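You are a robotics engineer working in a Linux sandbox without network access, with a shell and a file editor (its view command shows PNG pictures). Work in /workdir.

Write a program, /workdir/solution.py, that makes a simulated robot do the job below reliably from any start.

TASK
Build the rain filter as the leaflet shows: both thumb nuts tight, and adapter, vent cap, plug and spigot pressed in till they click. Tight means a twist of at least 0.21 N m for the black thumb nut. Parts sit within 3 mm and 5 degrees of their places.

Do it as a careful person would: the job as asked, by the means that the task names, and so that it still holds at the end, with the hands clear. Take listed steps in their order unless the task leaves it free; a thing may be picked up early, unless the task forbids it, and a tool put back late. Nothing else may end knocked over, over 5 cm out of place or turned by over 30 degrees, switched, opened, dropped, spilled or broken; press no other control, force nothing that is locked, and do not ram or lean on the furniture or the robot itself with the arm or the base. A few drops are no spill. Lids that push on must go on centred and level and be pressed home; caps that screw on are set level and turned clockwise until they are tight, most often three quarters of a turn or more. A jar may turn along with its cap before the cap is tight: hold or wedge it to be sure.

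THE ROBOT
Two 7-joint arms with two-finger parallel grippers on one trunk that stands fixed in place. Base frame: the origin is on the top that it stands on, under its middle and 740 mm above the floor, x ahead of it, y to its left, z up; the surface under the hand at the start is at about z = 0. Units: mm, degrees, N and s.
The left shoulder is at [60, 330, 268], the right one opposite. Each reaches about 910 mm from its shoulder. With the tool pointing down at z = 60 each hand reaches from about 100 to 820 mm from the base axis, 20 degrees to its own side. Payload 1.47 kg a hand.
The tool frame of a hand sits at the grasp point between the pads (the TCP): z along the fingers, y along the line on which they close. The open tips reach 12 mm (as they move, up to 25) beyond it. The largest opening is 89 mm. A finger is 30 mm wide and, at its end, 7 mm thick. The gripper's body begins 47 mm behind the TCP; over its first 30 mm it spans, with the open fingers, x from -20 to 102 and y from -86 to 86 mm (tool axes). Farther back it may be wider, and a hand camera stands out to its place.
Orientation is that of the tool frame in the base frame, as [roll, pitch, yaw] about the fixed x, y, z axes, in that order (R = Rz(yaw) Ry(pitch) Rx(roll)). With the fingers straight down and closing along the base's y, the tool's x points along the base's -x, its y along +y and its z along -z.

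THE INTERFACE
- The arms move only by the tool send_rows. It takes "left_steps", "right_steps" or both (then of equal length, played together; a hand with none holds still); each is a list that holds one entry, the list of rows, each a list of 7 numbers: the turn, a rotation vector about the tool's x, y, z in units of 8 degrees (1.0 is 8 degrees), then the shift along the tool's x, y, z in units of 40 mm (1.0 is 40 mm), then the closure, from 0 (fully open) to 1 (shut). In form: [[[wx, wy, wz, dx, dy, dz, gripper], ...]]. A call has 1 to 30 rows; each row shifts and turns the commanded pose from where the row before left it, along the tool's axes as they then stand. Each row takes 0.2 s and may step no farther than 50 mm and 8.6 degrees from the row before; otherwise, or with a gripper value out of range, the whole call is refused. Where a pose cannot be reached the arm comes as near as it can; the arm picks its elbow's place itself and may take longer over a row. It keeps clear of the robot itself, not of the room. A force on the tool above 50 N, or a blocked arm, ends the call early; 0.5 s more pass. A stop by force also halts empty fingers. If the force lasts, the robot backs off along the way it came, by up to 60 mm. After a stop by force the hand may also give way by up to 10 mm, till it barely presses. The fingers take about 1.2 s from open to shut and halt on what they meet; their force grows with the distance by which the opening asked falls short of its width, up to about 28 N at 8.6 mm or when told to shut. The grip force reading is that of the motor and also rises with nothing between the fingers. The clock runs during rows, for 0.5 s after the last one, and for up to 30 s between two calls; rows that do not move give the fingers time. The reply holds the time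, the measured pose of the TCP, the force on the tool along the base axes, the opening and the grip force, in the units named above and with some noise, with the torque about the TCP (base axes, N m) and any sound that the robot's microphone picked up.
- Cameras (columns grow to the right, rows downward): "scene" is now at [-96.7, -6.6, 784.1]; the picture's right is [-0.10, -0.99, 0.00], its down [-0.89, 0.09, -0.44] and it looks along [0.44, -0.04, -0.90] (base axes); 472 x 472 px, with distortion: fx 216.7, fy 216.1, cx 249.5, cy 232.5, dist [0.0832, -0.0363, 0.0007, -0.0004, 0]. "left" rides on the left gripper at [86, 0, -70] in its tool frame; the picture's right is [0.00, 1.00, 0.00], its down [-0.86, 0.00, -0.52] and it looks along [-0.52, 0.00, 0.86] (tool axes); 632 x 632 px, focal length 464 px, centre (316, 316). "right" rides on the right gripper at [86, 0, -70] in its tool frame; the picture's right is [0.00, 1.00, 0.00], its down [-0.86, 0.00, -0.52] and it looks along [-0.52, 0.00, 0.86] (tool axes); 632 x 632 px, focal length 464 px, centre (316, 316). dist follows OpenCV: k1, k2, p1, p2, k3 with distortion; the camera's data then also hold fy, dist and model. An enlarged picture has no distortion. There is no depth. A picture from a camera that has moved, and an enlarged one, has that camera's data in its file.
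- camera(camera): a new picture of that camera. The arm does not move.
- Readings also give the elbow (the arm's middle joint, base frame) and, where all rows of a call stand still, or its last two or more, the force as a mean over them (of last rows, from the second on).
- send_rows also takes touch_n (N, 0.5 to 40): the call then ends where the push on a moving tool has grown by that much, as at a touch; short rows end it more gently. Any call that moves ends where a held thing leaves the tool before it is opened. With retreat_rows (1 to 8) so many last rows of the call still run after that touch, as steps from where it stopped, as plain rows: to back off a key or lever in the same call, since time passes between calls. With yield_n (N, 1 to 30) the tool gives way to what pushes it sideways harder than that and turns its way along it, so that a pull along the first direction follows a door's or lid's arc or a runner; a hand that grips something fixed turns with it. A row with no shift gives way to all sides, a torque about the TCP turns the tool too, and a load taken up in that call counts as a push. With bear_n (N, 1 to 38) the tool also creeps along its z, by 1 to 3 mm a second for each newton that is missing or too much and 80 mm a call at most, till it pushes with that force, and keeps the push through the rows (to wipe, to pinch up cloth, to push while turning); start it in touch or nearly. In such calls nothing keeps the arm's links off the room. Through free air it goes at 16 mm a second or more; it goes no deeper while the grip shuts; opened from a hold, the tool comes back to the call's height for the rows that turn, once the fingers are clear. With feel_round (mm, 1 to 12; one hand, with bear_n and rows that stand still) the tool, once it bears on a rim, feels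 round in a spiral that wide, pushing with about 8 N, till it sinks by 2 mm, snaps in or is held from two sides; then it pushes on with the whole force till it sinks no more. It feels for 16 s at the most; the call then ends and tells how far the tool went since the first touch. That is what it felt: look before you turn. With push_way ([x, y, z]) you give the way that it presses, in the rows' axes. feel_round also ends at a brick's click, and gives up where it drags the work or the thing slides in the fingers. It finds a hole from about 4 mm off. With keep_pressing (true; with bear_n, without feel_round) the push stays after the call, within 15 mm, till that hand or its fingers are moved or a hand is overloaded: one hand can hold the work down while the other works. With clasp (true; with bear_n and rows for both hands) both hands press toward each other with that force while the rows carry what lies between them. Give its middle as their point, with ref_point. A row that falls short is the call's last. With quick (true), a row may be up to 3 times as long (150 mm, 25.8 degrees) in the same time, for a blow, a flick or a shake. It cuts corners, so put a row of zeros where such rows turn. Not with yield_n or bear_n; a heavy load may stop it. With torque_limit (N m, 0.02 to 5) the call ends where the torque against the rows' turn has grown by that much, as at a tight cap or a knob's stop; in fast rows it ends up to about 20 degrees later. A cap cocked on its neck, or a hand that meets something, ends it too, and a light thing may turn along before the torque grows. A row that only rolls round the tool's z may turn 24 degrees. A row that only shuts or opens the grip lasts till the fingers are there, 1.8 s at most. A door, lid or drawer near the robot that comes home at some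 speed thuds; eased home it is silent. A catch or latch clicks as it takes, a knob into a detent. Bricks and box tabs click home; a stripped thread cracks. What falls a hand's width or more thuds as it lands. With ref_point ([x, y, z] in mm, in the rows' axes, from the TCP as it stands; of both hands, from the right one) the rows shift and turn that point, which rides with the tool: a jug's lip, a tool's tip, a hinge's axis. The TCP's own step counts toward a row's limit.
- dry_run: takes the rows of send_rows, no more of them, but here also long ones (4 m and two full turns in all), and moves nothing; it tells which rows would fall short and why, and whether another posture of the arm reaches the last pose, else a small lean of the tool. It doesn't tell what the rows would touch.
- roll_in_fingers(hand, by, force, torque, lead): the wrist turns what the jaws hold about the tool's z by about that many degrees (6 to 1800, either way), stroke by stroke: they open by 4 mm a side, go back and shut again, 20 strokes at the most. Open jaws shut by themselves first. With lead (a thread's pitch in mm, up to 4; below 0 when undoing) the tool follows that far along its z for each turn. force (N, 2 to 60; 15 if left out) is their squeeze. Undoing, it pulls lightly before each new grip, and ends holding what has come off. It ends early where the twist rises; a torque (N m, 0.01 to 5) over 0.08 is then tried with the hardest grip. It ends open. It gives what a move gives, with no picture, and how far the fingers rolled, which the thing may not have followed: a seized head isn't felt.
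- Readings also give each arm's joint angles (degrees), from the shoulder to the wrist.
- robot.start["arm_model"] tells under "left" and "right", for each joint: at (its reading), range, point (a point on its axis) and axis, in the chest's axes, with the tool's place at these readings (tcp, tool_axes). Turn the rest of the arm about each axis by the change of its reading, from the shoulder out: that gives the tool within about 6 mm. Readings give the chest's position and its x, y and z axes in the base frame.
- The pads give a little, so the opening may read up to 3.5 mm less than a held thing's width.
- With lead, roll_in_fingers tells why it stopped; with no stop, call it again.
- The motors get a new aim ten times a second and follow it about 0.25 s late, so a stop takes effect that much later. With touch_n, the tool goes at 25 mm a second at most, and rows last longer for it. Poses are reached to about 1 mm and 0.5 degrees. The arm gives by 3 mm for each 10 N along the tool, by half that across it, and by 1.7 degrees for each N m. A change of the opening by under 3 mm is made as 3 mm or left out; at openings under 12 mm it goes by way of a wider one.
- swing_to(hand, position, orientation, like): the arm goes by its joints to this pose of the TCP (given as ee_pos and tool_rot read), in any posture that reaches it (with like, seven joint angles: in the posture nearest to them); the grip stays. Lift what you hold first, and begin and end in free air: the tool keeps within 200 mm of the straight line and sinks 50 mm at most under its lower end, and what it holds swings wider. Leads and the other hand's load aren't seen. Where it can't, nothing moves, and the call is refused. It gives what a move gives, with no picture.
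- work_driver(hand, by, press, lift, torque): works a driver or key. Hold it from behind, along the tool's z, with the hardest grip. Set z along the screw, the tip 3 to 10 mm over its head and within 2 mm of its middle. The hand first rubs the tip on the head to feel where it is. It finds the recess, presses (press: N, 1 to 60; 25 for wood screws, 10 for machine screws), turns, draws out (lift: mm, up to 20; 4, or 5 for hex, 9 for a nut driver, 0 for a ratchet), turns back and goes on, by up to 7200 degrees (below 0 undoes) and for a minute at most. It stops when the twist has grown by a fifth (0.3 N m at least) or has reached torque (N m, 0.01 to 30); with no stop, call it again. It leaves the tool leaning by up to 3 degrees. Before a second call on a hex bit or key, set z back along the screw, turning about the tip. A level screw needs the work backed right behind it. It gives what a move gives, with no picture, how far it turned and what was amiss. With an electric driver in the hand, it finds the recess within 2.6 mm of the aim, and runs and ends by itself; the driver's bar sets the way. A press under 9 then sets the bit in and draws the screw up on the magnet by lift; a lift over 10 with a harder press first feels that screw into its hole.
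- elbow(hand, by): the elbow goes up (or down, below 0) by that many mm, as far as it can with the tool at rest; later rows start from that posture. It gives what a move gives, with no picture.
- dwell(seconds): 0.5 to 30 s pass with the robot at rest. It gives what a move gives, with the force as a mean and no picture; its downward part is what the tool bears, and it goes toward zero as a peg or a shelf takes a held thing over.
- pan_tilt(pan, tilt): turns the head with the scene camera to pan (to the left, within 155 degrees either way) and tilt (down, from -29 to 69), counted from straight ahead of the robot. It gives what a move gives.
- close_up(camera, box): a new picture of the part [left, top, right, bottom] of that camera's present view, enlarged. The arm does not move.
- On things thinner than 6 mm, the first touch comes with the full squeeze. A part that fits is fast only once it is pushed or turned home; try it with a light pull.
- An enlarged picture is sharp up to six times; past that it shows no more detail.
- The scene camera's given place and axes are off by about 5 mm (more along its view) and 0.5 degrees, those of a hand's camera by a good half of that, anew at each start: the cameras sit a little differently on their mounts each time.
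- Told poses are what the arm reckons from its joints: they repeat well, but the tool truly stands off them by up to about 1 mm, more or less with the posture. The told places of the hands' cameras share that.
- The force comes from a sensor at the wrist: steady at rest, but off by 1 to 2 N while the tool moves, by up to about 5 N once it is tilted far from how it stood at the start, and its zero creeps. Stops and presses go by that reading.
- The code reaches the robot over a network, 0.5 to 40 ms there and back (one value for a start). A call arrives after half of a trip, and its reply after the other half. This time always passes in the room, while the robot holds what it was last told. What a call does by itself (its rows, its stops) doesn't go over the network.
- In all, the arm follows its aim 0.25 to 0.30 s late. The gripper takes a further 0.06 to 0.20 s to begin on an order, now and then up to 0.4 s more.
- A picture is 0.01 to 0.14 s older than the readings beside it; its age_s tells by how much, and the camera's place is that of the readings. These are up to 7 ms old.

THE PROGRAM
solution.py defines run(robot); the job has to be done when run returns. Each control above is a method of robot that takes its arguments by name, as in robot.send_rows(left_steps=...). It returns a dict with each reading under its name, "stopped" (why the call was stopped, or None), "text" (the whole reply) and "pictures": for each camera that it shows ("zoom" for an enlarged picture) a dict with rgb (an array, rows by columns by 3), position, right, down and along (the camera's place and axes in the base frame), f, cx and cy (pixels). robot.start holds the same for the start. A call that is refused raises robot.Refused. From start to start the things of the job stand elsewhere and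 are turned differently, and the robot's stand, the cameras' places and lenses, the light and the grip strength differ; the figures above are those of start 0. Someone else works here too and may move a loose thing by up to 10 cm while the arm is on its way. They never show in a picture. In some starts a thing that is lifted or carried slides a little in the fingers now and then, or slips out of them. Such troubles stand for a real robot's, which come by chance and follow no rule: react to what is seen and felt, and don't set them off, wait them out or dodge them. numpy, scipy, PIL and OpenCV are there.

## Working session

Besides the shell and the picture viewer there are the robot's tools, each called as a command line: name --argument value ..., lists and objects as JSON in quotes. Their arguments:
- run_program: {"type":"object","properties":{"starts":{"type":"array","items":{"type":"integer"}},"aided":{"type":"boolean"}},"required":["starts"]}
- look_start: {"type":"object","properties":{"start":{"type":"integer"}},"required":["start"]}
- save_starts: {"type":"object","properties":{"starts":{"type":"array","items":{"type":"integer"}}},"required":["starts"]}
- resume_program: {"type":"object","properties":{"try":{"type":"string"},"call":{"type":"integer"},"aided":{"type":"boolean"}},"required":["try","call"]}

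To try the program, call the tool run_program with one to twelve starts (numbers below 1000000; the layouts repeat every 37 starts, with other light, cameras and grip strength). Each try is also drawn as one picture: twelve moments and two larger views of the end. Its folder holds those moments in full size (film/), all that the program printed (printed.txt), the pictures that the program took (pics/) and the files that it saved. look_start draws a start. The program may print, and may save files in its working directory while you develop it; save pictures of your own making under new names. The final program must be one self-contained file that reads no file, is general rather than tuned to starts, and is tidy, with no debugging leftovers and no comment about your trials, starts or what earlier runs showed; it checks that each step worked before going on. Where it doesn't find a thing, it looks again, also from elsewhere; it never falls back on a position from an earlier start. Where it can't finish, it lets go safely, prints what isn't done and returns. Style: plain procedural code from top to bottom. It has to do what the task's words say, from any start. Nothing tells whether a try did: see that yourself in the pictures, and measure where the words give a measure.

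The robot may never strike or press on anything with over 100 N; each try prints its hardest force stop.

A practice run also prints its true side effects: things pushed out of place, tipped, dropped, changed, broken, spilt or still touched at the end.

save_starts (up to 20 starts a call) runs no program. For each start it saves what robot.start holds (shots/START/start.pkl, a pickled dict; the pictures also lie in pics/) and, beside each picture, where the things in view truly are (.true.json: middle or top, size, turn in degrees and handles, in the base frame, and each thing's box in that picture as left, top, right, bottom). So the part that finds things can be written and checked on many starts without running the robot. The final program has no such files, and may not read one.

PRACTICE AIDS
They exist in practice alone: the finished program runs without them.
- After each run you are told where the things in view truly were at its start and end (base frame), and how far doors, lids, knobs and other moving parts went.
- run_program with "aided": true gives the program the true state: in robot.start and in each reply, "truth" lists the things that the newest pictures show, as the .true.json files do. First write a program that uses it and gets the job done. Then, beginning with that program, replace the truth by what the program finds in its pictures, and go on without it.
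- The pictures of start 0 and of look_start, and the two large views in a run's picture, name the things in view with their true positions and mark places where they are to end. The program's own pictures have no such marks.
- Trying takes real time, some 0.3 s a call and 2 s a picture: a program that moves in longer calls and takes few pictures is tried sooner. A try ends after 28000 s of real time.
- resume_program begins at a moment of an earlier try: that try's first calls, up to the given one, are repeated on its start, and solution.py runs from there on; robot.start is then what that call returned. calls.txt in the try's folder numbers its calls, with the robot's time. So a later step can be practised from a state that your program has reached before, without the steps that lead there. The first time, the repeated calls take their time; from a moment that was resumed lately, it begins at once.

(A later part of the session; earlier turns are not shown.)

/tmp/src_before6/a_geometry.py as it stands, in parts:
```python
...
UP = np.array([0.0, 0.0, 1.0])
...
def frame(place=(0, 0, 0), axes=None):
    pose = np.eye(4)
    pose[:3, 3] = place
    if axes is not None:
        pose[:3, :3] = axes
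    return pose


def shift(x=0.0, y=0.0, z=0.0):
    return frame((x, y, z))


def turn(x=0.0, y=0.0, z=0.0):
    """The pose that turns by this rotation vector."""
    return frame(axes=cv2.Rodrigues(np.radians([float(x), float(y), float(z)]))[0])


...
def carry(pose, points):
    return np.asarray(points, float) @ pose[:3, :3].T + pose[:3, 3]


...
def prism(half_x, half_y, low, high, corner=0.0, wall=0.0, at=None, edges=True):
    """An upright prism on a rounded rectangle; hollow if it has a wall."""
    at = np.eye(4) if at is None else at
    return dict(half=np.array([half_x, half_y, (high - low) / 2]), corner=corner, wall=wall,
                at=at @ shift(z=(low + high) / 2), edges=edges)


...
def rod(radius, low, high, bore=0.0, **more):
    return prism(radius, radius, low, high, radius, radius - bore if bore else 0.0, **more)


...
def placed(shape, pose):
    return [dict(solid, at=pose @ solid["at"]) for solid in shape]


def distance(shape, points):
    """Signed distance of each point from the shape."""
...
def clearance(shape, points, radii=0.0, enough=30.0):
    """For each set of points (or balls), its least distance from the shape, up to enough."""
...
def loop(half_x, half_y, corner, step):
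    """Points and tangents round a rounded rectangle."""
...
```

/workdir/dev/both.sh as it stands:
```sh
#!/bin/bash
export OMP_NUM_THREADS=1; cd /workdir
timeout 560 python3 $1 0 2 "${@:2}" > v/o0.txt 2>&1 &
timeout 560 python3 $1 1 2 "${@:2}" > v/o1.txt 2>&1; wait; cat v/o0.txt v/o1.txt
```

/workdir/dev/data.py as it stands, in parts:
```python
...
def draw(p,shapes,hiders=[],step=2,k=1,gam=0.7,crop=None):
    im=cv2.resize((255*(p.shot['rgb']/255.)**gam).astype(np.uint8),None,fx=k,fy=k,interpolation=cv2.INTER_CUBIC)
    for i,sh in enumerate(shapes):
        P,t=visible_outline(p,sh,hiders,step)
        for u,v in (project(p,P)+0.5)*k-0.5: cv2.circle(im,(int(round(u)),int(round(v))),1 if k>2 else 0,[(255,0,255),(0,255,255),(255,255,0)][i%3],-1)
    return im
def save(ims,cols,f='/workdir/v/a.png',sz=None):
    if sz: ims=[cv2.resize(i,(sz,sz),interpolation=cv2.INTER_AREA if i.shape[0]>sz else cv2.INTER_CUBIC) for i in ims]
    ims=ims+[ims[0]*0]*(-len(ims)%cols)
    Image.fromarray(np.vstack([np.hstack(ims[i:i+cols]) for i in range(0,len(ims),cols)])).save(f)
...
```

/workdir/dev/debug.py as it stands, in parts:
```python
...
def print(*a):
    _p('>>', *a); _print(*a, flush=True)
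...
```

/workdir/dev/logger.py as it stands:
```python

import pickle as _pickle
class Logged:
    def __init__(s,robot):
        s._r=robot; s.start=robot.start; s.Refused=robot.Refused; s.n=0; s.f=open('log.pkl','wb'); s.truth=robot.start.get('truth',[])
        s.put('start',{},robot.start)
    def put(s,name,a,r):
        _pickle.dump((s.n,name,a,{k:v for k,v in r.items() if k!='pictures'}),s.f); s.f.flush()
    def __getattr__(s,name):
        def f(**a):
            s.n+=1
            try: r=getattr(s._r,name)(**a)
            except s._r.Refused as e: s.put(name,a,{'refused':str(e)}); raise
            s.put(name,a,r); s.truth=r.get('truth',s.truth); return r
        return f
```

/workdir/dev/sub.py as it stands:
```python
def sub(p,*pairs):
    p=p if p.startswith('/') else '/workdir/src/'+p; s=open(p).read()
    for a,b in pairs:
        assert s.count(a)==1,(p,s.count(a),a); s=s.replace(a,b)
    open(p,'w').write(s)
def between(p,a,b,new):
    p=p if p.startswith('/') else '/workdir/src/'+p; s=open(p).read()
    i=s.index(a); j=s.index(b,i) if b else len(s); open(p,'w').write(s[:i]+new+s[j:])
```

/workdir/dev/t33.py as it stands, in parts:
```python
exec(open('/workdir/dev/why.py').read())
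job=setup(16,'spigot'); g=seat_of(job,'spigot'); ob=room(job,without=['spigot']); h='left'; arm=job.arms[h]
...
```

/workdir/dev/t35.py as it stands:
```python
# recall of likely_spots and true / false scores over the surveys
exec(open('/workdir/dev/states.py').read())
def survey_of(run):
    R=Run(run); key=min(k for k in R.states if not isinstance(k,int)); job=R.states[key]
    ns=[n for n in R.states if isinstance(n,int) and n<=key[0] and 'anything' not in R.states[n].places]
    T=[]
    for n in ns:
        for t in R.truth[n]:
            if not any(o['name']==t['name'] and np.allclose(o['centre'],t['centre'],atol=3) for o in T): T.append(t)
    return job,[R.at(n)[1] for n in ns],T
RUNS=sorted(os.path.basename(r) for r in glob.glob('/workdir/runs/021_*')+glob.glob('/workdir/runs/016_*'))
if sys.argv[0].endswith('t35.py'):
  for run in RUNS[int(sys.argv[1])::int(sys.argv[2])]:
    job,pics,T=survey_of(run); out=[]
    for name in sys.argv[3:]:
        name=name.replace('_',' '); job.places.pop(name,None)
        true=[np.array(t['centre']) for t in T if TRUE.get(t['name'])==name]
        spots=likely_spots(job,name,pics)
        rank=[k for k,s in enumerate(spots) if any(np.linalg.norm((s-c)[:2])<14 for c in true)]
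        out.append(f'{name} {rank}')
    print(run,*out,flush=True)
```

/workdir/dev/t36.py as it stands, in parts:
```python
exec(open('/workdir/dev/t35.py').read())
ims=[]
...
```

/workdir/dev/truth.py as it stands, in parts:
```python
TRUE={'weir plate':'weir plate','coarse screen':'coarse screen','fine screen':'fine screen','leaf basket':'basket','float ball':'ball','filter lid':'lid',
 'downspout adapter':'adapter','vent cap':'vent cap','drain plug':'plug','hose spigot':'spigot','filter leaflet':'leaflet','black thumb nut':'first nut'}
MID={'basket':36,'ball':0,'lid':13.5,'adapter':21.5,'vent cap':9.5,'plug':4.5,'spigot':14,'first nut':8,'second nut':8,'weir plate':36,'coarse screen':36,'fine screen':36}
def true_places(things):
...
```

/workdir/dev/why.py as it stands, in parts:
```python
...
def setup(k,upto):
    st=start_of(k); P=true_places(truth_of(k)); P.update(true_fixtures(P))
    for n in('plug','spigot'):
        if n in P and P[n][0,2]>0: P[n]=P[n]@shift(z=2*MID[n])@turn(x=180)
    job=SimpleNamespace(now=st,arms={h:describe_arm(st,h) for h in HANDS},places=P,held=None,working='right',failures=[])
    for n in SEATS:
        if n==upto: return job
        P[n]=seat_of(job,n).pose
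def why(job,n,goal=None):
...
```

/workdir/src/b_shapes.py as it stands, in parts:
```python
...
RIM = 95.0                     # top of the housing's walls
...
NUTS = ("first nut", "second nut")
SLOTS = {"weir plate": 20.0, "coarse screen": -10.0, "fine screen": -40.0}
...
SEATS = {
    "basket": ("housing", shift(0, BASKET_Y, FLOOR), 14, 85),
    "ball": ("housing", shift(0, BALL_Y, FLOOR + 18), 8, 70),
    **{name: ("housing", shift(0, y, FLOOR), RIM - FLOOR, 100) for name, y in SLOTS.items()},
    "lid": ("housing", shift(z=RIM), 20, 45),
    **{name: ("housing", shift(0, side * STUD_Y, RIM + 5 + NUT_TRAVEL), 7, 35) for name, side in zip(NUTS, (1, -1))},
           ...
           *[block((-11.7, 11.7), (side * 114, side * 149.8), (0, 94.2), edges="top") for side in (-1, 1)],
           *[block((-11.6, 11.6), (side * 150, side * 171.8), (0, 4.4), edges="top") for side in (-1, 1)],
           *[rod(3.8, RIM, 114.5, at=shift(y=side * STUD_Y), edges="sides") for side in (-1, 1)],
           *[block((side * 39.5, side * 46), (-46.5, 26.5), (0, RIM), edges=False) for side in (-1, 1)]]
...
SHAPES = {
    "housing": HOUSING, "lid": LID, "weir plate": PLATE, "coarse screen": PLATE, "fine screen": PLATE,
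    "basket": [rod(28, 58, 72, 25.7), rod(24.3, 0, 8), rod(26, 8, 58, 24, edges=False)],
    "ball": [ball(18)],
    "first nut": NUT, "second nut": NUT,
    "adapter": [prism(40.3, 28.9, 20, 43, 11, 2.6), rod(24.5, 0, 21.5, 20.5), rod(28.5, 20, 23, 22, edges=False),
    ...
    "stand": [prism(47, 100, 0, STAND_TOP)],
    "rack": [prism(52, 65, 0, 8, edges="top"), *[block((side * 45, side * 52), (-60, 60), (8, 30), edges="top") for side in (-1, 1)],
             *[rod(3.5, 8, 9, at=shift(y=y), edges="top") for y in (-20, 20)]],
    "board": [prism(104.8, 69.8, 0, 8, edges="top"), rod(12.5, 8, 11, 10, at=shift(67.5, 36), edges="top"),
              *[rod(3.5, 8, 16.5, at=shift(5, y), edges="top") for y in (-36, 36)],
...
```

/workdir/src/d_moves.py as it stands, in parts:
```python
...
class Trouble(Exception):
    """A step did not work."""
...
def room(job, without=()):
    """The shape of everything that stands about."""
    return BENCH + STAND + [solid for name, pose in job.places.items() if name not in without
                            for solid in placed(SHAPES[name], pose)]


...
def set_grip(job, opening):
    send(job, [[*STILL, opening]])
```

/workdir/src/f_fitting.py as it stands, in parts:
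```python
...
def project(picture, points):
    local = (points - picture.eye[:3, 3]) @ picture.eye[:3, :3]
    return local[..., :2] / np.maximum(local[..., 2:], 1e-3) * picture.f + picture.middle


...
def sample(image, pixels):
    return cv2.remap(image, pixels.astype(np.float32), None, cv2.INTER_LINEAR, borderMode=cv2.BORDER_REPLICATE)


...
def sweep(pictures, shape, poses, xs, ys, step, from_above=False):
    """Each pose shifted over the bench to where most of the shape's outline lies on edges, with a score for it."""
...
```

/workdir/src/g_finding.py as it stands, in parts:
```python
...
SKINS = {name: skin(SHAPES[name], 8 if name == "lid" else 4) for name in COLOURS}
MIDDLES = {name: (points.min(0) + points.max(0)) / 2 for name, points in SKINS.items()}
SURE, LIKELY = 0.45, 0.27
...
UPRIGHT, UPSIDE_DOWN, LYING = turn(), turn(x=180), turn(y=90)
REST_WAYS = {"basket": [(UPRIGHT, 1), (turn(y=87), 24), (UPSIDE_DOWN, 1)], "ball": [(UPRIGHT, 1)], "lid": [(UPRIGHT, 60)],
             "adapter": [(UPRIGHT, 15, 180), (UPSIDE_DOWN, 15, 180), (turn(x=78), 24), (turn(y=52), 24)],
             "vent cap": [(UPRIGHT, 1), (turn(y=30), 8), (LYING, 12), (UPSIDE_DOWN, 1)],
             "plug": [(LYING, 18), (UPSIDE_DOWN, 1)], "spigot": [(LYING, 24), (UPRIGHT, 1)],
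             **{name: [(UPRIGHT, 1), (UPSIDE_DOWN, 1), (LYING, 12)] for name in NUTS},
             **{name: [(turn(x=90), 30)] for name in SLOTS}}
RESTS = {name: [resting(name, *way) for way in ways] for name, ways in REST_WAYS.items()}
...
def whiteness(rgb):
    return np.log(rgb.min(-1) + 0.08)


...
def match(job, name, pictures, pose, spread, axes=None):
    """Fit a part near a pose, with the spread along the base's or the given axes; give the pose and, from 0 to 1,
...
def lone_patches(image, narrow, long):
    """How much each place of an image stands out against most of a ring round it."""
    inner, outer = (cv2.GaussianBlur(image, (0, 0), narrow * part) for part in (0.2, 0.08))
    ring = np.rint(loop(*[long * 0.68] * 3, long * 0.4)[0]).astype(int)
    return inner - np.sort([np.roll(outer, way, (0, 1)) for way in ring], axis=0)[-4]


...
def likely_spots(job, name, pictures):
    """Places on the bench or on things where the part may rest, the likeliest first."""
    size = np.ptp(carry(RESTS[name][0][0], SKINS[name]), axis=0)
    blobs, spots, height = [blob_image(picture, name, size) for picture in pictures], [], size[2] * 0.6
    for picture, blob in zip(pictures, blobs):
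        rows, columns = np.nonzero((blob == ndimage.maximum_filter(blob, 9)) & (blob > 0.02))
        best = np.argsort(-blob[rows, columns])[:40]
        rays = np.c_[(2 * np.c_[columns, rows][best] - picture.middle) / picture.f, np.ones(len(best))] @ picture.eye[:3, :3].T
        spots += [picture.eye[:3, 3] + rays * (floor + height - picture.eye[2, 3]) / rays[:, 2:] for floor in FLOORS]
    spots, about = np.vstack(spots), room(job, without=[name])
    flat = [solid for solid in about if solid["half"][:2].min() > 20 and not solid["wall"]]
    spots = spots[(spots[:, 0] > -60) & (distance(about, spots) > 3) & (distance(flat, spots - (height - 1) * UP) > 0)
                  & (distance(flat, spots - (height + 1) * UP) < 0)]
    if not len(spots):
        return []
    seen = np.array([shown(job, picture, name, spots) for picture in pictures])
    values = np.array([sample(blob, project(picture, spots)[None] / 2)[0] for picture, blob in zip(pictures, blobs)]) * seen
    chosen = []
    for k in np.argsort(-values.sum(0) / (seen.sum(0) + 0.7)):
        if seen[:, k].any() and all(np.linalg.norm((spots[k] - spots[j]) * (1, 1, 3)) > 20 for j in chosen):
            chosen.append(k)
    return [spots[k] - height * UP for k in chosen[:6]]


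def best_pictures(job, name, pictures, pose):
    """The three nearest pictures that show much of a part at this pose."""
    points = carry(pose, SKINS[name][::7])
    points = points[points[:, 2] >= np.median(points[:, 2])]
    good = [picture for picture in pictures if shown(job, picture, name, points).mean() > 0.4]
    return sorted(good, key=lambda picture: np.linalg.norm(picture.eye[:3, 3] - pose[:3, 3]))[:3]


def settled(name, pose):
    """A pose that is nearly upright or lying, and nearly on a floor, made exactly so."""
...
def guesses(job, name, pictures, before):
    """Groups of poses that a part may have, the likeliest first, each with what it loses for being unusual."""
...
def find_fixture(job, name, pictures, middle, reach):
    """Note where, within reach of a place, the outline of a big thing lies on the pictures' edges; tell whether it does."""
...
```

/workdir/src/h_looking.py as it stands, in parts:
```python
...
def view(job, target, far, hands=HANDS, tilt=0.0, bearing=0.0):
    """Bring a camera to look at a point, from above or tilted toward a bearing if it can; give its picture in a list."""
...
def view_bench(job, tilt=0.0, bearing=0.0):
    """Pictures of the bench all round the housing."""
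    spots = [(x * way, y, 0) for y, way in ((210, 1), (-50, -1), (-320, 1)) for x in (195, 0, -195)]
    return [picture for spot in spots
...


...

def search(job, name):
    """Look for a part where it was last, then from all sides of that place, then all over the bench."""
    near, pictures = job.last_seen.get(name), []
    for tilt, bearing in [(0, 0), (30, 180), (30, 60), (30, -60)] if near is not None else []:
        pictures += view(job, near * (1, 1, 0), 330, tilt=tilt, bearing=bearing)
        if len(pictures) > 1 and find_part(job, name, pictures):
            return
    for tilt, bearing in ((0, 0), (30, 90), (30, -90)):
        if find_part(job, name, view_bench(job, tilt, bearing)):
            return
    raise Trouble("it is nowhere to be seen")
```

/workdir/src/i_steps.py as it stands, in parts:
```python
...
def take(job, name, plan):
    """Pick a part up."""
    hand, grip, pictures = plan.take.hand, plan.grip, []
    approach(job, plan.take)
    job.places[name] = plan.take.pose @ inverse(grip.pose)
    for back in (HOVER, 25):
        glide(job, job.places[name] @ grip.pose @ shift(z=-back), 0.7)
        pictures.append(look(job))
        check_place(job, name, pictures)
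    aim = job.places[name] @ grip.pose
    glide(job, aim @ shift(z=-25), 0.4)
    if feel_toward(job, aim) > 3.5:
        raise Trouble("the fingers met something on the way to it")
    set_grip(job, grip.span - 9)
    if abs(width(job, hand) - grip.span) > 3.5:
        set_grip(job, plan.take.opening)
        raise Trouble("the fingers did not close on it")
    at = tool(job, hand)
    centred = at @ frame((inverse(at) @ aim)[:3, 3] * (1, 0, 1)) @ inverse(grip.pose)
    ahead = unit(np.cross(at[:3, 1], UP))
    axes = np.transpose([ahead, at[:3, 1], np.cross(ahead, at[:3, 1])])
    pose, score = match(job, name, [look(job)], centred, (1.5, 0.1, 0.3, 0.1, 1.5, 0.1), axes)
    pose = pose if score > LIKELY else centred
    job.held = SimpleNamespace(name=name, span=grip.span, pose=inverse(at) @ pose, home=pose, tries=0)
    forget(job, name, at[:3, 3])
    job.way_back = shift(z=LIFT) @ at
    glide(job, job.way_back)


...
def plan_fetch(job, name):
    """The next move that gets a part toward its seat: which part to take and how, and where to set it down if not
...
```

```bash
cd /workdir && cat > /tmp/e.py <<'EOF'
exec(open('dev/sub.py').read())
between('g_finding.py','def match_resting(','def lone_patches(','''def stands_out(pictures, place):
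    """From 0 to 1, how much whiter than its surroundings a small thing at this place is."""
    ring = loop(1, 1, 1, 0.4)[0] @ np.eye(2, 3)
    inner, outer = (np.mean([np.median(whiteness(sample(picture.rgb, project(picture, place + radius * ring)[None])))
                             for picture in pictures]) for radius in (5, 21))
    return np.clip((inner - outer) / 0.3, 0, 1)


def match_resting(job, name, pictures, pose):
    """Fit a part as it rests there, or tilted or raised if that agrees clearly better. To float or to sink costs."""
    level = match(job, name, pictures, pose, (3, 3, 0.2, 0.3, 0.3, 6))
    loose = match(job, name, pictures, pose, (3, 3, 3, 8, 8, 8))
    loose = match(job, name, pictures, loose[0], (1.5, 1.5, 1.5, 8, 8, 8))
    about, found = room(job, without=[name]), []
    for (pose, score), loss in ((level, 0.0), (loose, 0.12 if name in SLOTS else 0.05)):
        middle = carry(pose, MIDDLES[name])
        score *= stands_out(pictures, middle + 7 * UP) if name == "vent cap" else 1
        loss += 0.04 * max(abs(clearance(about, carry(pose, SKINS[name]))) - 2, 0)
        found.append((pose, score - loss - (distance(about, middle) < 0)))
    return max(found, key=lambda each: each[1])


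''')
between('g_finding.py','def guesses(','def find_fixture(','''def guesses(job, name, pictures, before):
    """Groups of poses that a part may have, the likeliest first, each with what it gains for being expected."""
    if before is not None:
        yield [settled(name, before)], 0.1
    if name in SLOTS:
        yield [job.places["rack"] @ shift(0, y, 8) for y in (-42, 0, 42)], 0.15
    if name in job.last_seen:
        yield [job.places[SEATS[name][0]] @ SEATS[name][1]], 0.0
    spots = likely_spots(job, name, pictures)
    steps = np.linspace(-0.4, 0.4, 29) * np.ptp(SKINS[name], axis=0).max().clip(max=100)
    for rank, rests in enumerate(RESTS[name]):
        for spot in spots:
            showing = best_pictures(job, name, pictures, frame(spot) @ rests[0])
            swept = sweep(showing, SHAPES[name], [frame(spot) @ rest for rest in rests], steps, steps, 4)
            yield [pose for pose, score in sorted(swept, key=lambda found: -found[1])[:3]], -0.05 * bool(rank)


def find_part(job, name, pictures, least=LIKELY):
    """Note where the pictures show a part resting; tell whether they do."""
    best, place = 0.0, None
    for poses, gain in guesses(job, name, pictures, job.places.pop(name, None)):
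        for pose in poses:
            showing = best_pictures(job, name, pictures, pose)
            pose, score = match_resting(job, name, showing, pose) if showing else (pose, 0.0)
            score -= 0.12 * sum(np.linalg.norm(miss - pose[:3, 3]) < 12 for miss in job.misses[name])
            score -= 0.1 * (len(showing) == 1 and gain <= 0)
            if score > least - 0.1 * (name in SLOTS and gain > 0) and score + gain > best:
                best, place = score + gain, pose
        if best > SURE:
            break
    job.score = best
    if place is not None:
        job.places[name] = place
    return place is not None


''')
EOF
python3 /tmp/e.py; cat > dev/t37.py <<'EOF'
# true and best false score over the surveys
exec(open('/workdir/dev/t35.py').read())
_ls=likely_spots
for run in RUNS[12:][int(sys.argv[1])::int(sys.argv[2])]:
    job,pics,T=survey_of(run); out=[]
    for name in sys.argv[3:]:
        name=name.replace('_',' '); job.places.pop(name,None)
        true=[np.array(t['centre']) for t in T if TRUE.get(t['name'])==name]
        off=lambda P:min(np.linalg.norm(carry(P,[0,0,MID[name]])-c) for c in true)
        likely_spots=_ls; t=time.time(); ok=find_part(job,name,pics); o=f'{name} {job.score:.2f} off {off(job.places[name]) if ok else -1:.1f} tilt {np.degrees(np.arccos(job.places[name][2,2].clip(-1,1))) if ok else 0:.0f} {time.time()-t:.0f}s'
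        keep=job.places.pop(name,None)
        likely_spots=lambda *a:[s for s in _ls(*a) if min(np.linalg.norm((s-c)[:2]) for c in true)>40]
        ok=find_part(job,name,pics,0.05); o+=f' false {job.score:.2f} {job.places[name][:3,3].round() if ok else ""}'
        job.places[name]=keep
        out.append(o)
    print(run,*out,sep=' | ',flush=True)
EOF
dev/both.sh dev/t37.py vent_cap adapter first_nut
```

```text
021_start0 | vent cap 0.78 off 1.0 tilt 0 1s false 0.38 [261. 114.  12.] | adapter 0.63 off 0.8 tilt 0 4s false 0.30 [550.   6.  78.] | first nut 0.56 off 0.5 tilt 0 1s false 0.14 [536. -51.  35.]
021_start16 | vent cap 0.80 off 0.7 tilt 0 1s false 0.39 [248. 720.  12.] | adapter 0.72 off 1.5 tilt 0 3s false 0.24 [457. 179.  24.] | first nut 0.77 off 0.8 tilt 0 1s false 0.19 [564. 424.  65.]
021_start2 | vent cap 0.70 off 1.1 tilt 0 1s false 0.44 [261.  13.  12.] | adapter 0.66 off 0.7 tilt 0 2s false 0.26 [ 536. -214.   74.] | first nut 0.66 off 1.5 tilt 0 1s false 0.21 [146. 156.   2.]
021_start25 | vent cap 0.66 off 1.4 tilt 0 1s false 0.44 [ 271. -199.   12.] | adapter 0.73 off 1.5 tilt 0 6s false 0.23 [ 263. -289.   20.] | first nut 0.65 off 1.1 tilt 0 1s false 0.35 [ 143. -216.    2.]
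021_start3 | vent cap 0.70 off 1.6 tilt 23 4s false 0.50 [261. 112.  10.] | adapter 0.70 off 2.2 tilt 0 2s false 0.50 [563. -20.  71.] | first nut 0.75 off 0.8 tilt 0 1s false 0.32 [31. 95.  1.]
021_start34 | vent cap 0.68 off 0.4 tilt 7 1s false 0.50 [261. 612.  11.] | adapter 0.72 off 0.5 tilt 0 2s false 0.20 [152. 167.  22.] | first nut 0.64 off 1.1 tilt 0 1s false 0.13 [551. 537.  65.]
021_start1 | vent cap 0.84 off 1.4 tilt 0 1s false 0.42 [260. 112.  12.] | adapter 0.69 off 1.0 tilt 0 2s false 0.13 [ 300. -445.   26.] | first nut 0.73 off 1.1 tilt 0 1s false 0.22 [101. 106.  15.]
021_start19 | vent cap 0.77 off 1.3 tilt 21 1s false 0.40 [259. 297.  11.] | adapter 0.70 off 1.1 tilt 0 8s false 0.20 [255. 214.  20.] | first nut 0.65 off 1.6 tilt 0 1s false 0.32 [210. 408.   0.]
021_start21 | vent cap 0.80 off 0.5 tilt 20 1s false 0.54 [261.  62.  10.] | adapter 0.72 off 0.5 tilt 0 10s false 0.28 [ -42. -773.   26.] | first nut 0.59 off 0.3 tilt 0 1s false 0.09 [ 539. -206.   20.]
021_start27 | vent cap 0.45 off 340.9 tilt 84 14s false 0.45 [260. 313.   9.] | adapter 0.68 off 0.6 tilt 0 4s false 0.33 [491. 229.  74.] | first nut 0.67 off 0.6 tilt 0 1s false 0.32 [177. 419.   1.]
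021_start33 | vent cap 0.83 off 1.1 tilt 0 1s false 0.45 [ 260. -187.    7.] | adapter 0.76 off 2.6 tilt 0 2s false 0.16 [ 483. -662.   -0.] | first nut 0.46 off 0.8 tilt 2 1s false 0.29 [ 563. -512.   65.]
021_start7 | vent cap 0.77 off 0.5 tilt 0 1s false 0.47 [260.  12.   8.] | adapter 0.67 off 0.7 tilt 0 4s false 0.25 [211.  -8.  -0.] | first nut 0.69 off 0.5 tilt 0 1s false 0.16 [228. -15.  15.]
```

```bash
cd /workdir && cat > /tmp/e.py <<'EOF'
exec(open('dev/sub.py').read())
sub('g_finding.py',("""        loss += 0.04 * max(abs(clearance(about, carry(pose, SKINS[name]))) - 2, 0)
""","""        gap = clearance(about, carry(pose, SKINS[name]))
        loss += max(0.04 * (gap - 2), -0.1 * (gap + 1.5), 0)
"""),("""solid["half"][:2].min() > 20 and not solid["wall"]]""","""solid["half"][:2].min() > 20 and solid["at"][2, 2] > 0.99 and not solid["wall"]]"""))
sub('b_shapes.py',("""           *[rod(3.8, RIM,""","""           *[rod(4.5, 4.4, 7, at=shift(y=side * 161), edges=False) for side in (-1, 1)],
           *[rod(3.8, RIM,"""))
EOF
python3 /tmp/e.py; dev/both.sh dev/t37.py vent_cap adapter
```

```text
021_start0 | vent cap 0.78 off 1.0 tilt 0 1s false 0.38 [261. 114.  12.] | adapter 0.63 off 0.8 tilt 0 4s false 0.17 [ -28. -502.   24.]
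021_start16 | vent cap 0.80 off 0.7 tilt 0 1s false 0.37 [248. 720.  12.] | adapter 0.72 off 1.5 tilt 0 2s false 0.24 [457. 179.  24.]
021_start2 | vent cap 0.70 off 1.1 tilt 0 1s false 0.44 [261.  13.  12.] | adapter 0.66 off 0.7 tilt 0 3s false 0.10 [ 467. -267.   -0.]
021_start25 | vent cap 0.66 off 1.4 tilt 0 1s false 0.41 [ 260. -199.    0.] | adapter 0.73 off 1.5 tilt 0 7s false 0.23 [ 263. -289.   20.]
021_start3 | vent cap 0.70 off 1.6 tilt 23 4s false 0.45 [261. 112.  10.] | adapter 0.70 off 2.2 tilt 0 2s false 0.24 [494.  28.  27.]
021_start34 | vent cap 0.68 off 0.4 tilt 7 1s false 0.48 [261. 612.  11.] | adapter 0.72 off 0.5 tilt 0 2s false 0.19 [152. 167.  22.]
021_start1 | vent cap 0.84 off 1.4 tilt 0 1s false 0.42 [260. 112.  12.] | adapter 0.69 off 1.0 tilt 0 2s false 0.13 [ 300. -445.   26.]
021_start19 | vent cap 0.77 off 1.3 tilt 21 1s false 0.39 [259. 313.  12.] | adapter 0.70 off 1.1 tilt 0 8s false 0.20 [255. 214.  20.]
021_start21 | vent cap 0.80 off 0.5 tilt 20 1s false 0.48 [261.  62.  10.] | adapter 0.72 off 0.5 tilt 0 11s false 0.28 [ -42. -773.   26.]
021_start27 | vent cap 0.38 off 2.9 tilt 0 16s false 0.33 [260. 313.   9.] | adapter 0.68 off 0.6 tilt 0 4s false 0.14 [251. 210.  20.]
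021_start33 | vent cap 0.83 off 1.1 tilt 0 1s false 0.44 [ 260. -187.   12.] | adapter 0.76 off 2.6 tilt 0 2s false 0.16 [ 483. -662.   -0.]
021_start7 | vent cap 0.77 off 0.5 tilt 0 1s false 0.45 [260.   1.   0.] | adapter 0.67 off 0.7 tilt 0 4s false 0.22 [228.   9.  19.]
```

```bash
cd /workdir && cat > /tmp/e.py <<'EOF'
exec(open('dev/sub.py').read())
sub('b_shapes.py',("(side * 150, side * 171.8), (0, 4.4), edges","(side * 150, side * 171.8), (-20, 4.4), edges"),
("""           *[rod(4.5, 4.4, 7, at=shift(y=side * 161), edges=False) for side in (-1, 1)],
""",""),("prism(52, 65, 0, 8,","prism(52, 65, -20, 8,"),("prism(104.8, 69.8, 0, 8,","prism(104.8, 69.8, -20, 8,"))
EOF
python3 /tmp/e.py; dev/both.sh dev/t37.py vent_cap; cat > dev/t38.py <<'EOF'
exec(open('/workdir/dev/t35.py').read())
job,pics,T=survey_of('021_start27'); name='vent cap'; job.places.pop(name)
t=[t for t in T if t['name']==name]; print(t[0]); P=true_places(t)[name]
for poses,gain in guesses(job,name,pics,None):
    for pose in poses:
        if np.linalg.norm(pose[:3,3]-P[:3,3])>40: continue
        sh=best_pictures(job,name,pics,pose); p,s=match_resting(job,name,sh,pose)
        print(gain,len(sh),pose[:3,2],p[:3,2],carry(p,MIDDLES[name]),round(s,2))
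for Q in(P,P@shift(z=19)@turn(x=180)):
    sh=best_pictures(job,name,pics,Q); p,s=match_resting(job,name,sh,Q); print(Q[:3,2],p[:3,2],carry(p,MIDDLES[name]),round(s,2),match(job,name,sh,Q,(3,3,.2,.3,.3,6))[1],stands_out(sh,carry(p,MIDDLES[name])+7*UP))
ims=[]
for p_ in sh:
    im=draw(p_,[placed(SHAPES[name],p)],k=4); u,v=(project(p_,P[:3,3])*4).astype(int); ims.append(cv2.getRectSubPix(im,(400,400),(float(u),float(v))))
save(ims,3)
EOF
OMP_NUM_THREADS=1 python3 dev/t38.py
```

```text
021_start0 | vent cap 0.78 off 1.0 tilt 0 1s false 0.18 [260. 102.   6.]
021_start16 | vent cap 0.80 off 0.7 tilt 0 1s false 0.37 [248. 720.  12.]
021_start2 | vent cap 0.70 off 1.1 tilt 0 1s false 0.27 [253.   1.   8.]
021_start25 | vent cap 0.66 off 1.4 tilt 0 1s false 0.35 [ 472. -507.    6.]
021_start3 | vent cap 0.70 off 1.6 tilt 23 3s false 0.29 [259. 103.  22.]
021_start34 | vent cap 0.68 off 0.4 tilt 7 1s false 0.17 [260. 600.   2.]
021_start1 | vent cap 0.84 off 1.4 tilt 0 1s false 0.16 [259. 100.   6.]
021_start19 | vent cap 0.77 off 1.3 tilt 21 1s false 0.18 [259. 300.   1.]
021_start21 | vent cap 0.80 off 0.5 tilt 20 1s false 0.22 [261.  50.   2.]
021_start27 | vent cap 0.38 off 2.9 tilt 0 14s false 0.13 [260. 300.   2.]
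021_start33 | vent cap 0.83 off 1.1 tilt 0 1s false 0.39 [ 554. -591.    0.]
021_start7 | vent cap 0.77 off 0.5 tilt 0 1s false 0.28 [259.  -0.   3.]
{'name': 'vent cap', 'centre': [238.0, -37.0, 12.0], 'size': [24.0, 24.0, 19.0], 'yaw': 142.0, 'tilt': 90, 'foot_top_z': [-4.0, 28.0]}
-0.0 3 [0. 0. 1.] [-0.  0.  1.] [238.9 -35.8   9.3] 0.38
-0.05 3 [0.  0.5 0.9] [-0.   0.5  0.9] [238.  -34.9  14. ] 0.41
-0.05 3 [0.4 0.4 0.9] [0.3 0.4 0.9] [237.6 -36.7  14. ] 0.36
-0.05 3 [-0.5  0.   0.9] [-0.5 -0.   0.9] [238.7 -33.9  14. ] 0.37
-0.05 3 [ 0.9 -0.5  0. ] [ 0.8 -0.5  0. ] [239.4 -36.3  11.9] 0.4
-0.05 3 [-0.9  0.5  0. ] [-0.8  0.5 -0. ] [237.5 -35.   11.8] 0.38
-0.05 3 [-0.5  0.9  0. ] [-0.6  0.8  0. ] [238.2 -35.2  11.9] 0.37
-0.05 3 [ 0. -0. -1.] [ 0. -0. -1.] [239.2 -34.9   9.3] 0.32
[0.6 0.8 0. ] [0.6 0.8 0. ] [239.8 -34.6  12. ] 0.6 0.6037302358746425 1.0
[-0.6 -0.8 -0. ] [-0.6 -0.8 -0. ] [238.6 -35.9  12. ] 0.7 0.7022782326858201 1.0
```

View /workdir/v/a.png

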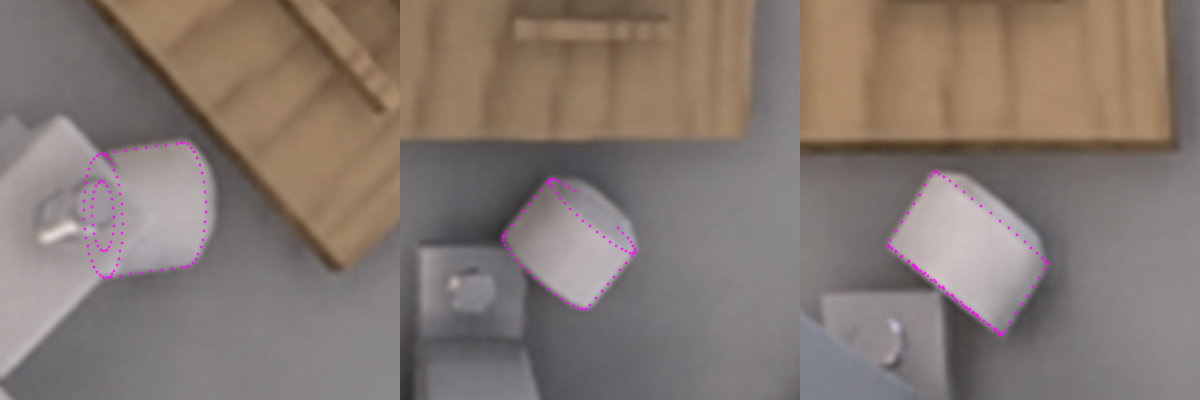

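```bash
cd /workdir && cat > /tmp/e.py <<'EOF'
exec(open('dev/sub.py').read())
between('g_finding.py','def guesses(','def find_fixture(','''def guesses(job, name, pictures, before):
    """Groups of poses that a part may have, the likeliest first; each pose with what it gains for being expected."""
    if before is not None:
        flipped = [(before @ shift(*2 * MIDDLES[name]) @ UPSIDE_DOWN, 0.03)] if name in (*NUTS, "vent cap") else []
        yield [(settled(name, pose), gain) for pose, gain in [(before, 0.1)] + flipped]
    if name in SLOTS:
        yield [(job.places["rack"] @ shift(0, y, 8), 0.15) for y in (-42, 0, 42)]
    if name in job.last_seen:
        yield [(job.places[SEATS[name][0]] @ SEATS[name][1], 0.0)]
    spots = likely_spots(job, name, pictures)
    steps = np.linspace(-0.4, 0.4, 29) * np.ptp(SKINS[name], axis=0).max().clip(max=100)
    for spots in (spots[:2], spots[2:]):
        for rank, rests in enumerate(RESTS[name]):
            for spot in spots:
                showing = best_pictures(job, name, pictures, frame(spot) @ rests[0])
                swept = sweep(showing, SHAPES[name], [frame(spot) @ rest for rest in rests], steps, steps, 4)
                yield [(pose, -0.05 * bool(rank)) for pose, score in sorted(swept, key=lambda found: -found[1])[:4]]


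def find_part(job, name, pictures, least=LIKELY):
    """Note where the pictures show a part resting; tell whether they do."""
    best, place = 0.0, None
    for group in guesses(job, name, pictures, job.places.pop(name, None)):
        for pose, gain in group:
            showing = best_pictures(job, name, pictures, pose)
            pose, score = match_resting(job, name, showing, pose) if showing else (pose, 0.0)
            score -= 0.12 * sum(np.linalg.norm(miss - pose[:3, 3]) < 12 for miss in job.misses[name])
            score -= 0.1 * (len(showing) == 1 and gain <= 0)
            if score > least - 0.1 * (name in SLOTS and gain > 0) and score + gain > best:
                best, place = score + gain, pose
        if best > SURE:
            break
    job.score = best
    if place is not None:
        job.places[name] = place
    return place is not None


''')
sub('g_finding.py',('(turn(y=30), 8), (LYING, 12), (UPSIDE_DOWN, 1)]','(turn(y=30), 8), (LYING, 24), (UPSIDE_DOWN, 1)]'),
 ('(UPSIDE_DOWN, 1), (LYING, 12)]','(UPSIDE_DOWN, 1), (LYING, 18)]'))
between('h_looking.py','def search(',None,'''def search(job, name):
    """Look for a part from all sides of where it was last, then all over the bench. At first only a good match counts."""
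    near, pictures = job.last_seen.get(name), []
    for tilt, bearing in [(0, 0), (30, 180), (30, 60), (30, -60)] if near is not None else []:
        pictures += view(job, near * (1, 1, 0), 330, tilt=tilt, bearing=bearing)
        if len(pictures) > 1 and find_part(job, name, pictures, 0.4):
            return
    for tilt, bearing, least in ((0, 0, 0.35), (30, 90, LIKELY), (30, -90, LIKELY)):
        if find_part(job, name, pictures + view_bench(job, tilt, bearing), least):
            return
    raise Trouble("it is nowhere to be seen")
''')
sub('i_steps.py',("""        set_grip(job, plan.take.opening)
        raise Trouble("the fingers did not close""","""        set_grip(job, plan.take.opening)
        job.misses[name].append(job.places[name][:3, 3])
        raise Trouble("the fingers did not close"""))
EOF
python3 /tmp/e.py; dev/both.sh dev/t37.py vent_cap
cat > dev/t39.py <<'EOF'
# can each part be brought to its seat from each way of resting?
exec(open('/workdir/dev/why.py').read())
names=['basket','first nut','adapter','vent cap','plug','spigot','lid'][int(sys.argv[1])::int(sys.argv[2])]
for n in names:
    for way,rests in zip(REST_WAYS[n],RESTS[n]):
        out=[]
        for rest in rests[::max(len(rests)//3,1)][:3]:
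            job=setup(0,n); job.seated=[m for m in list(SEATS)[:list(SEATS).index(n)]]; job.last_seen={}
            for m in list(SEATS)[list(SEATS).index(n)+1:]: job.places.pop(m,None)
            job.places[n]=shift(200,250) @ rest; t=time.time()
            try: m,p,s=plan_fetch(job,n); out.append(f'{p.take.hand[0]}{p.grip.lean}/{p.cost:.0f}{"->"+str(np.round(s.pose[2,2],1)) if s else ""} {time.time()-t:.0f}s')
            except Trouble: out.append(f'NONE {time.time()-t:.0f}s')
        print(n,np.round(way[0][:3,2],1),out,flush=True)
EOF
dev/both.sh dev/t39.py
```

```text
021_start0 | vent cap 0.78 off 1.0 tilt 0 1s false 0.18 [260. 102.   6.]
021_start16 | vent cap 0.80 off 0.7 tilt 0 1s false 0.37 [248. 720.  12.]
021_start2 | vent cap 0.70 off 1.1 tilt 0 1s false 0.27 [253.   1.   8.]
021_start25 | vent cap 0.66 off 1.4 tilt 0 1s false 0.35 [ 461. -486.   11.]
021_start3 | vent cap 0.70 off 1.6 tilt 23 3s false 0.29 [259. 103.  22.]
021_start34 | vent cap 0.68 off 0.4 tilt 7 1s false 0.17 [260. 600.   2.]
021_start1 | vent cap 0.84 off 1.4 tilt 0 1s false 0.16 [259. 100.   6.]
021_start19 | vent cap 0.77 off 1.3 tilt 21 1s false 0.18 [259. 300.   1.]
021_start21 | vent cap 0.80 off 0.5 tilt 20 1s false 0.22 [261.  50.   2.]
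021_start27 | vent cap 0.38 off 2.9 tilt 0 18s false 0.13 [260. 300.   2.]
021_start33 | vent cap 0.83 off 1.1 tilt 0 1s false 0.39 [ 554. -591.    0.]
021_start7 | vent cap 0.77 off 0.5 tilt 0 1s false 0.28 [259.  -0.   3.]
basket [0. 0. 1.] ['r12/7 2s']
basket [1.  0.  0.1] ['r-38/14 4s', 'r102/13->0.1 10s', 'r-38/14 4s']
basket [ 0. -0. -1.] ['NONE 1s']
adapter [0. 0. 1.] ['r-12/4 0s', 'r12/5 1s', 'r-12/4 0s']
adapter [ 0. -0. -1.] ['NONE 1s', 'NONE 1s', 'NONE 1s']
adapter [ 0.  -1.   0.2] ['r-38/13 1s', 'r-50/14 2s', 'r-80/14->0.2 6s']
adapter [0.8 0.  0.6] ['r0/5 1s', 'r-65/16 3s', 'l0/6 1s']
plug [1. 0. 0.] ['r90/5 1s', 'r-100/7->0.0 6s', 'r-70/6 2s']
plug [ 0. -0. -1.] ['NONE 1s']
lid [0. 0. 1.] ['r0/2 0s', 'r0/3 0s', 'r0/3 0s']
first nut [0. 0. 1.] ['r0/2 0s']
first nut [ 0. -0. -1.] ['NONE 14s']
first nut [1. 0. 0.] ['r-50/11 5s', 'r90/11->0.0 34s', 'r50/12 6s']
vent cap [0. 0. 1.] ['r0/2 0s']
vent cap [0.5 0.  0.9] ['r0/4 0s', 'r-25/7 2s', 'r-25/7 2s']
vent cap [1. 0. 0.] ['r-65/17 10s', 'r90/19->0.9 20s', 'r-65/17 10s']
vent cap [ 0. -0. -1.] ['NONE 28s']
spigot [1. 0. 0.] ['r90/4 0s', 'r-90/5->0.0 6s', 'r-90/4 1s']
spigot [0. 0. 1.] ['l-60/10 3s']
```

```bash
cd /workdir && ls && ls dev runs | head -120 && wc -l src/*.py && cat dev/build.sh dev/dbg.sh dev/both.sh
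```

```text
__pycache__
dev
pics
runs
shots
solution.py
src
start0
v
dev:
_resume.py
ba.py
ba1.py
ba1_ctool.pkl
ba1_tool.pkl
ba2.pkl
ba2.py
base0.py
both.sh
build.sh
cal0.pkl
cal0l.pkl
calib0.py
calls.py
data.py
dbg.sh
debug.py
exp1.py
exp2.py
exp3.py
geo.py
lib.py
logger.py
mkresume.py
mont.py
mounts.pkl
old10.py
old_finding.py
plan_all.py
probe.py
probe_b.pkl
probe_rows.pkl
slips.py
states.py
sub.py
surv.py
t1.py
t10.py
t11.py
t12.py
t13.py
t2.py
t20.py
t21.py
t22.py
t23.py
t24.py
t25.py
t26.py
t27.py
t28.py
t29.py
t3.py
t30.py
t31.py
t32.py
t33.py
t34.py
t35.py
t36.py
t37.py
t38.py
t39.py
t4.py
t5.py
t6.py
t7.py
t8.py
t9.py
truth.py
why.py
x1.py
x2.py

runs:
003_start0
004_start0
005_start0
006_start0
007_start0
008_start5
009_start5
010_start5
011_start22
011_start23
011_start30
011_start9
012_start12
012_start23
012_start30
012_start9
013_start16
014_start13
014_start14
014_start16
014_start19
014_start25
014_start27
014_start29
014_start3
014_start31
014_start34
014_start4
014_start7
015_start0
015_start2
015_start5
016_start0
016_start1
016_start13
016_start16
016_start20
016_start25
016_start27
016_start3
016_start33
016_start34
016_start4
016_start7
  197 src/a_geometry.py
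  117 src/b_shapes.py
  103 src/c_arm.py
  263 src/d_moves.py
  151 src/e_grips.py
  130 src/f_fitting.py
  210 src/g_finding.py
   99 src/h_looking.py
  459 src/i_steps.py
 1729 total
#!/bin/bash
# build.sh [extra files]: solution.py from src and the extras
cd /workdir; cat src/*.py "$@" > solution.py; python3 -m py_compile solution.py && wc -l solution.py
#!/bin/bash
cd /workdir; dev/build.sh dev/logger.py dev/truth.py dev/debug.py "$@"
#!/bin/bash
export OMP_NUM_THREADS=1; cd /workdir
timeout 560 python3 $1 0 2 "${@:2}" > v/o0.txt 2>&1 &
timeout 560 python3 $1 1 2 "${@:2}" > v/o1.txt 2>&1; wait; cat v/o0.txt v/o1.txt
```

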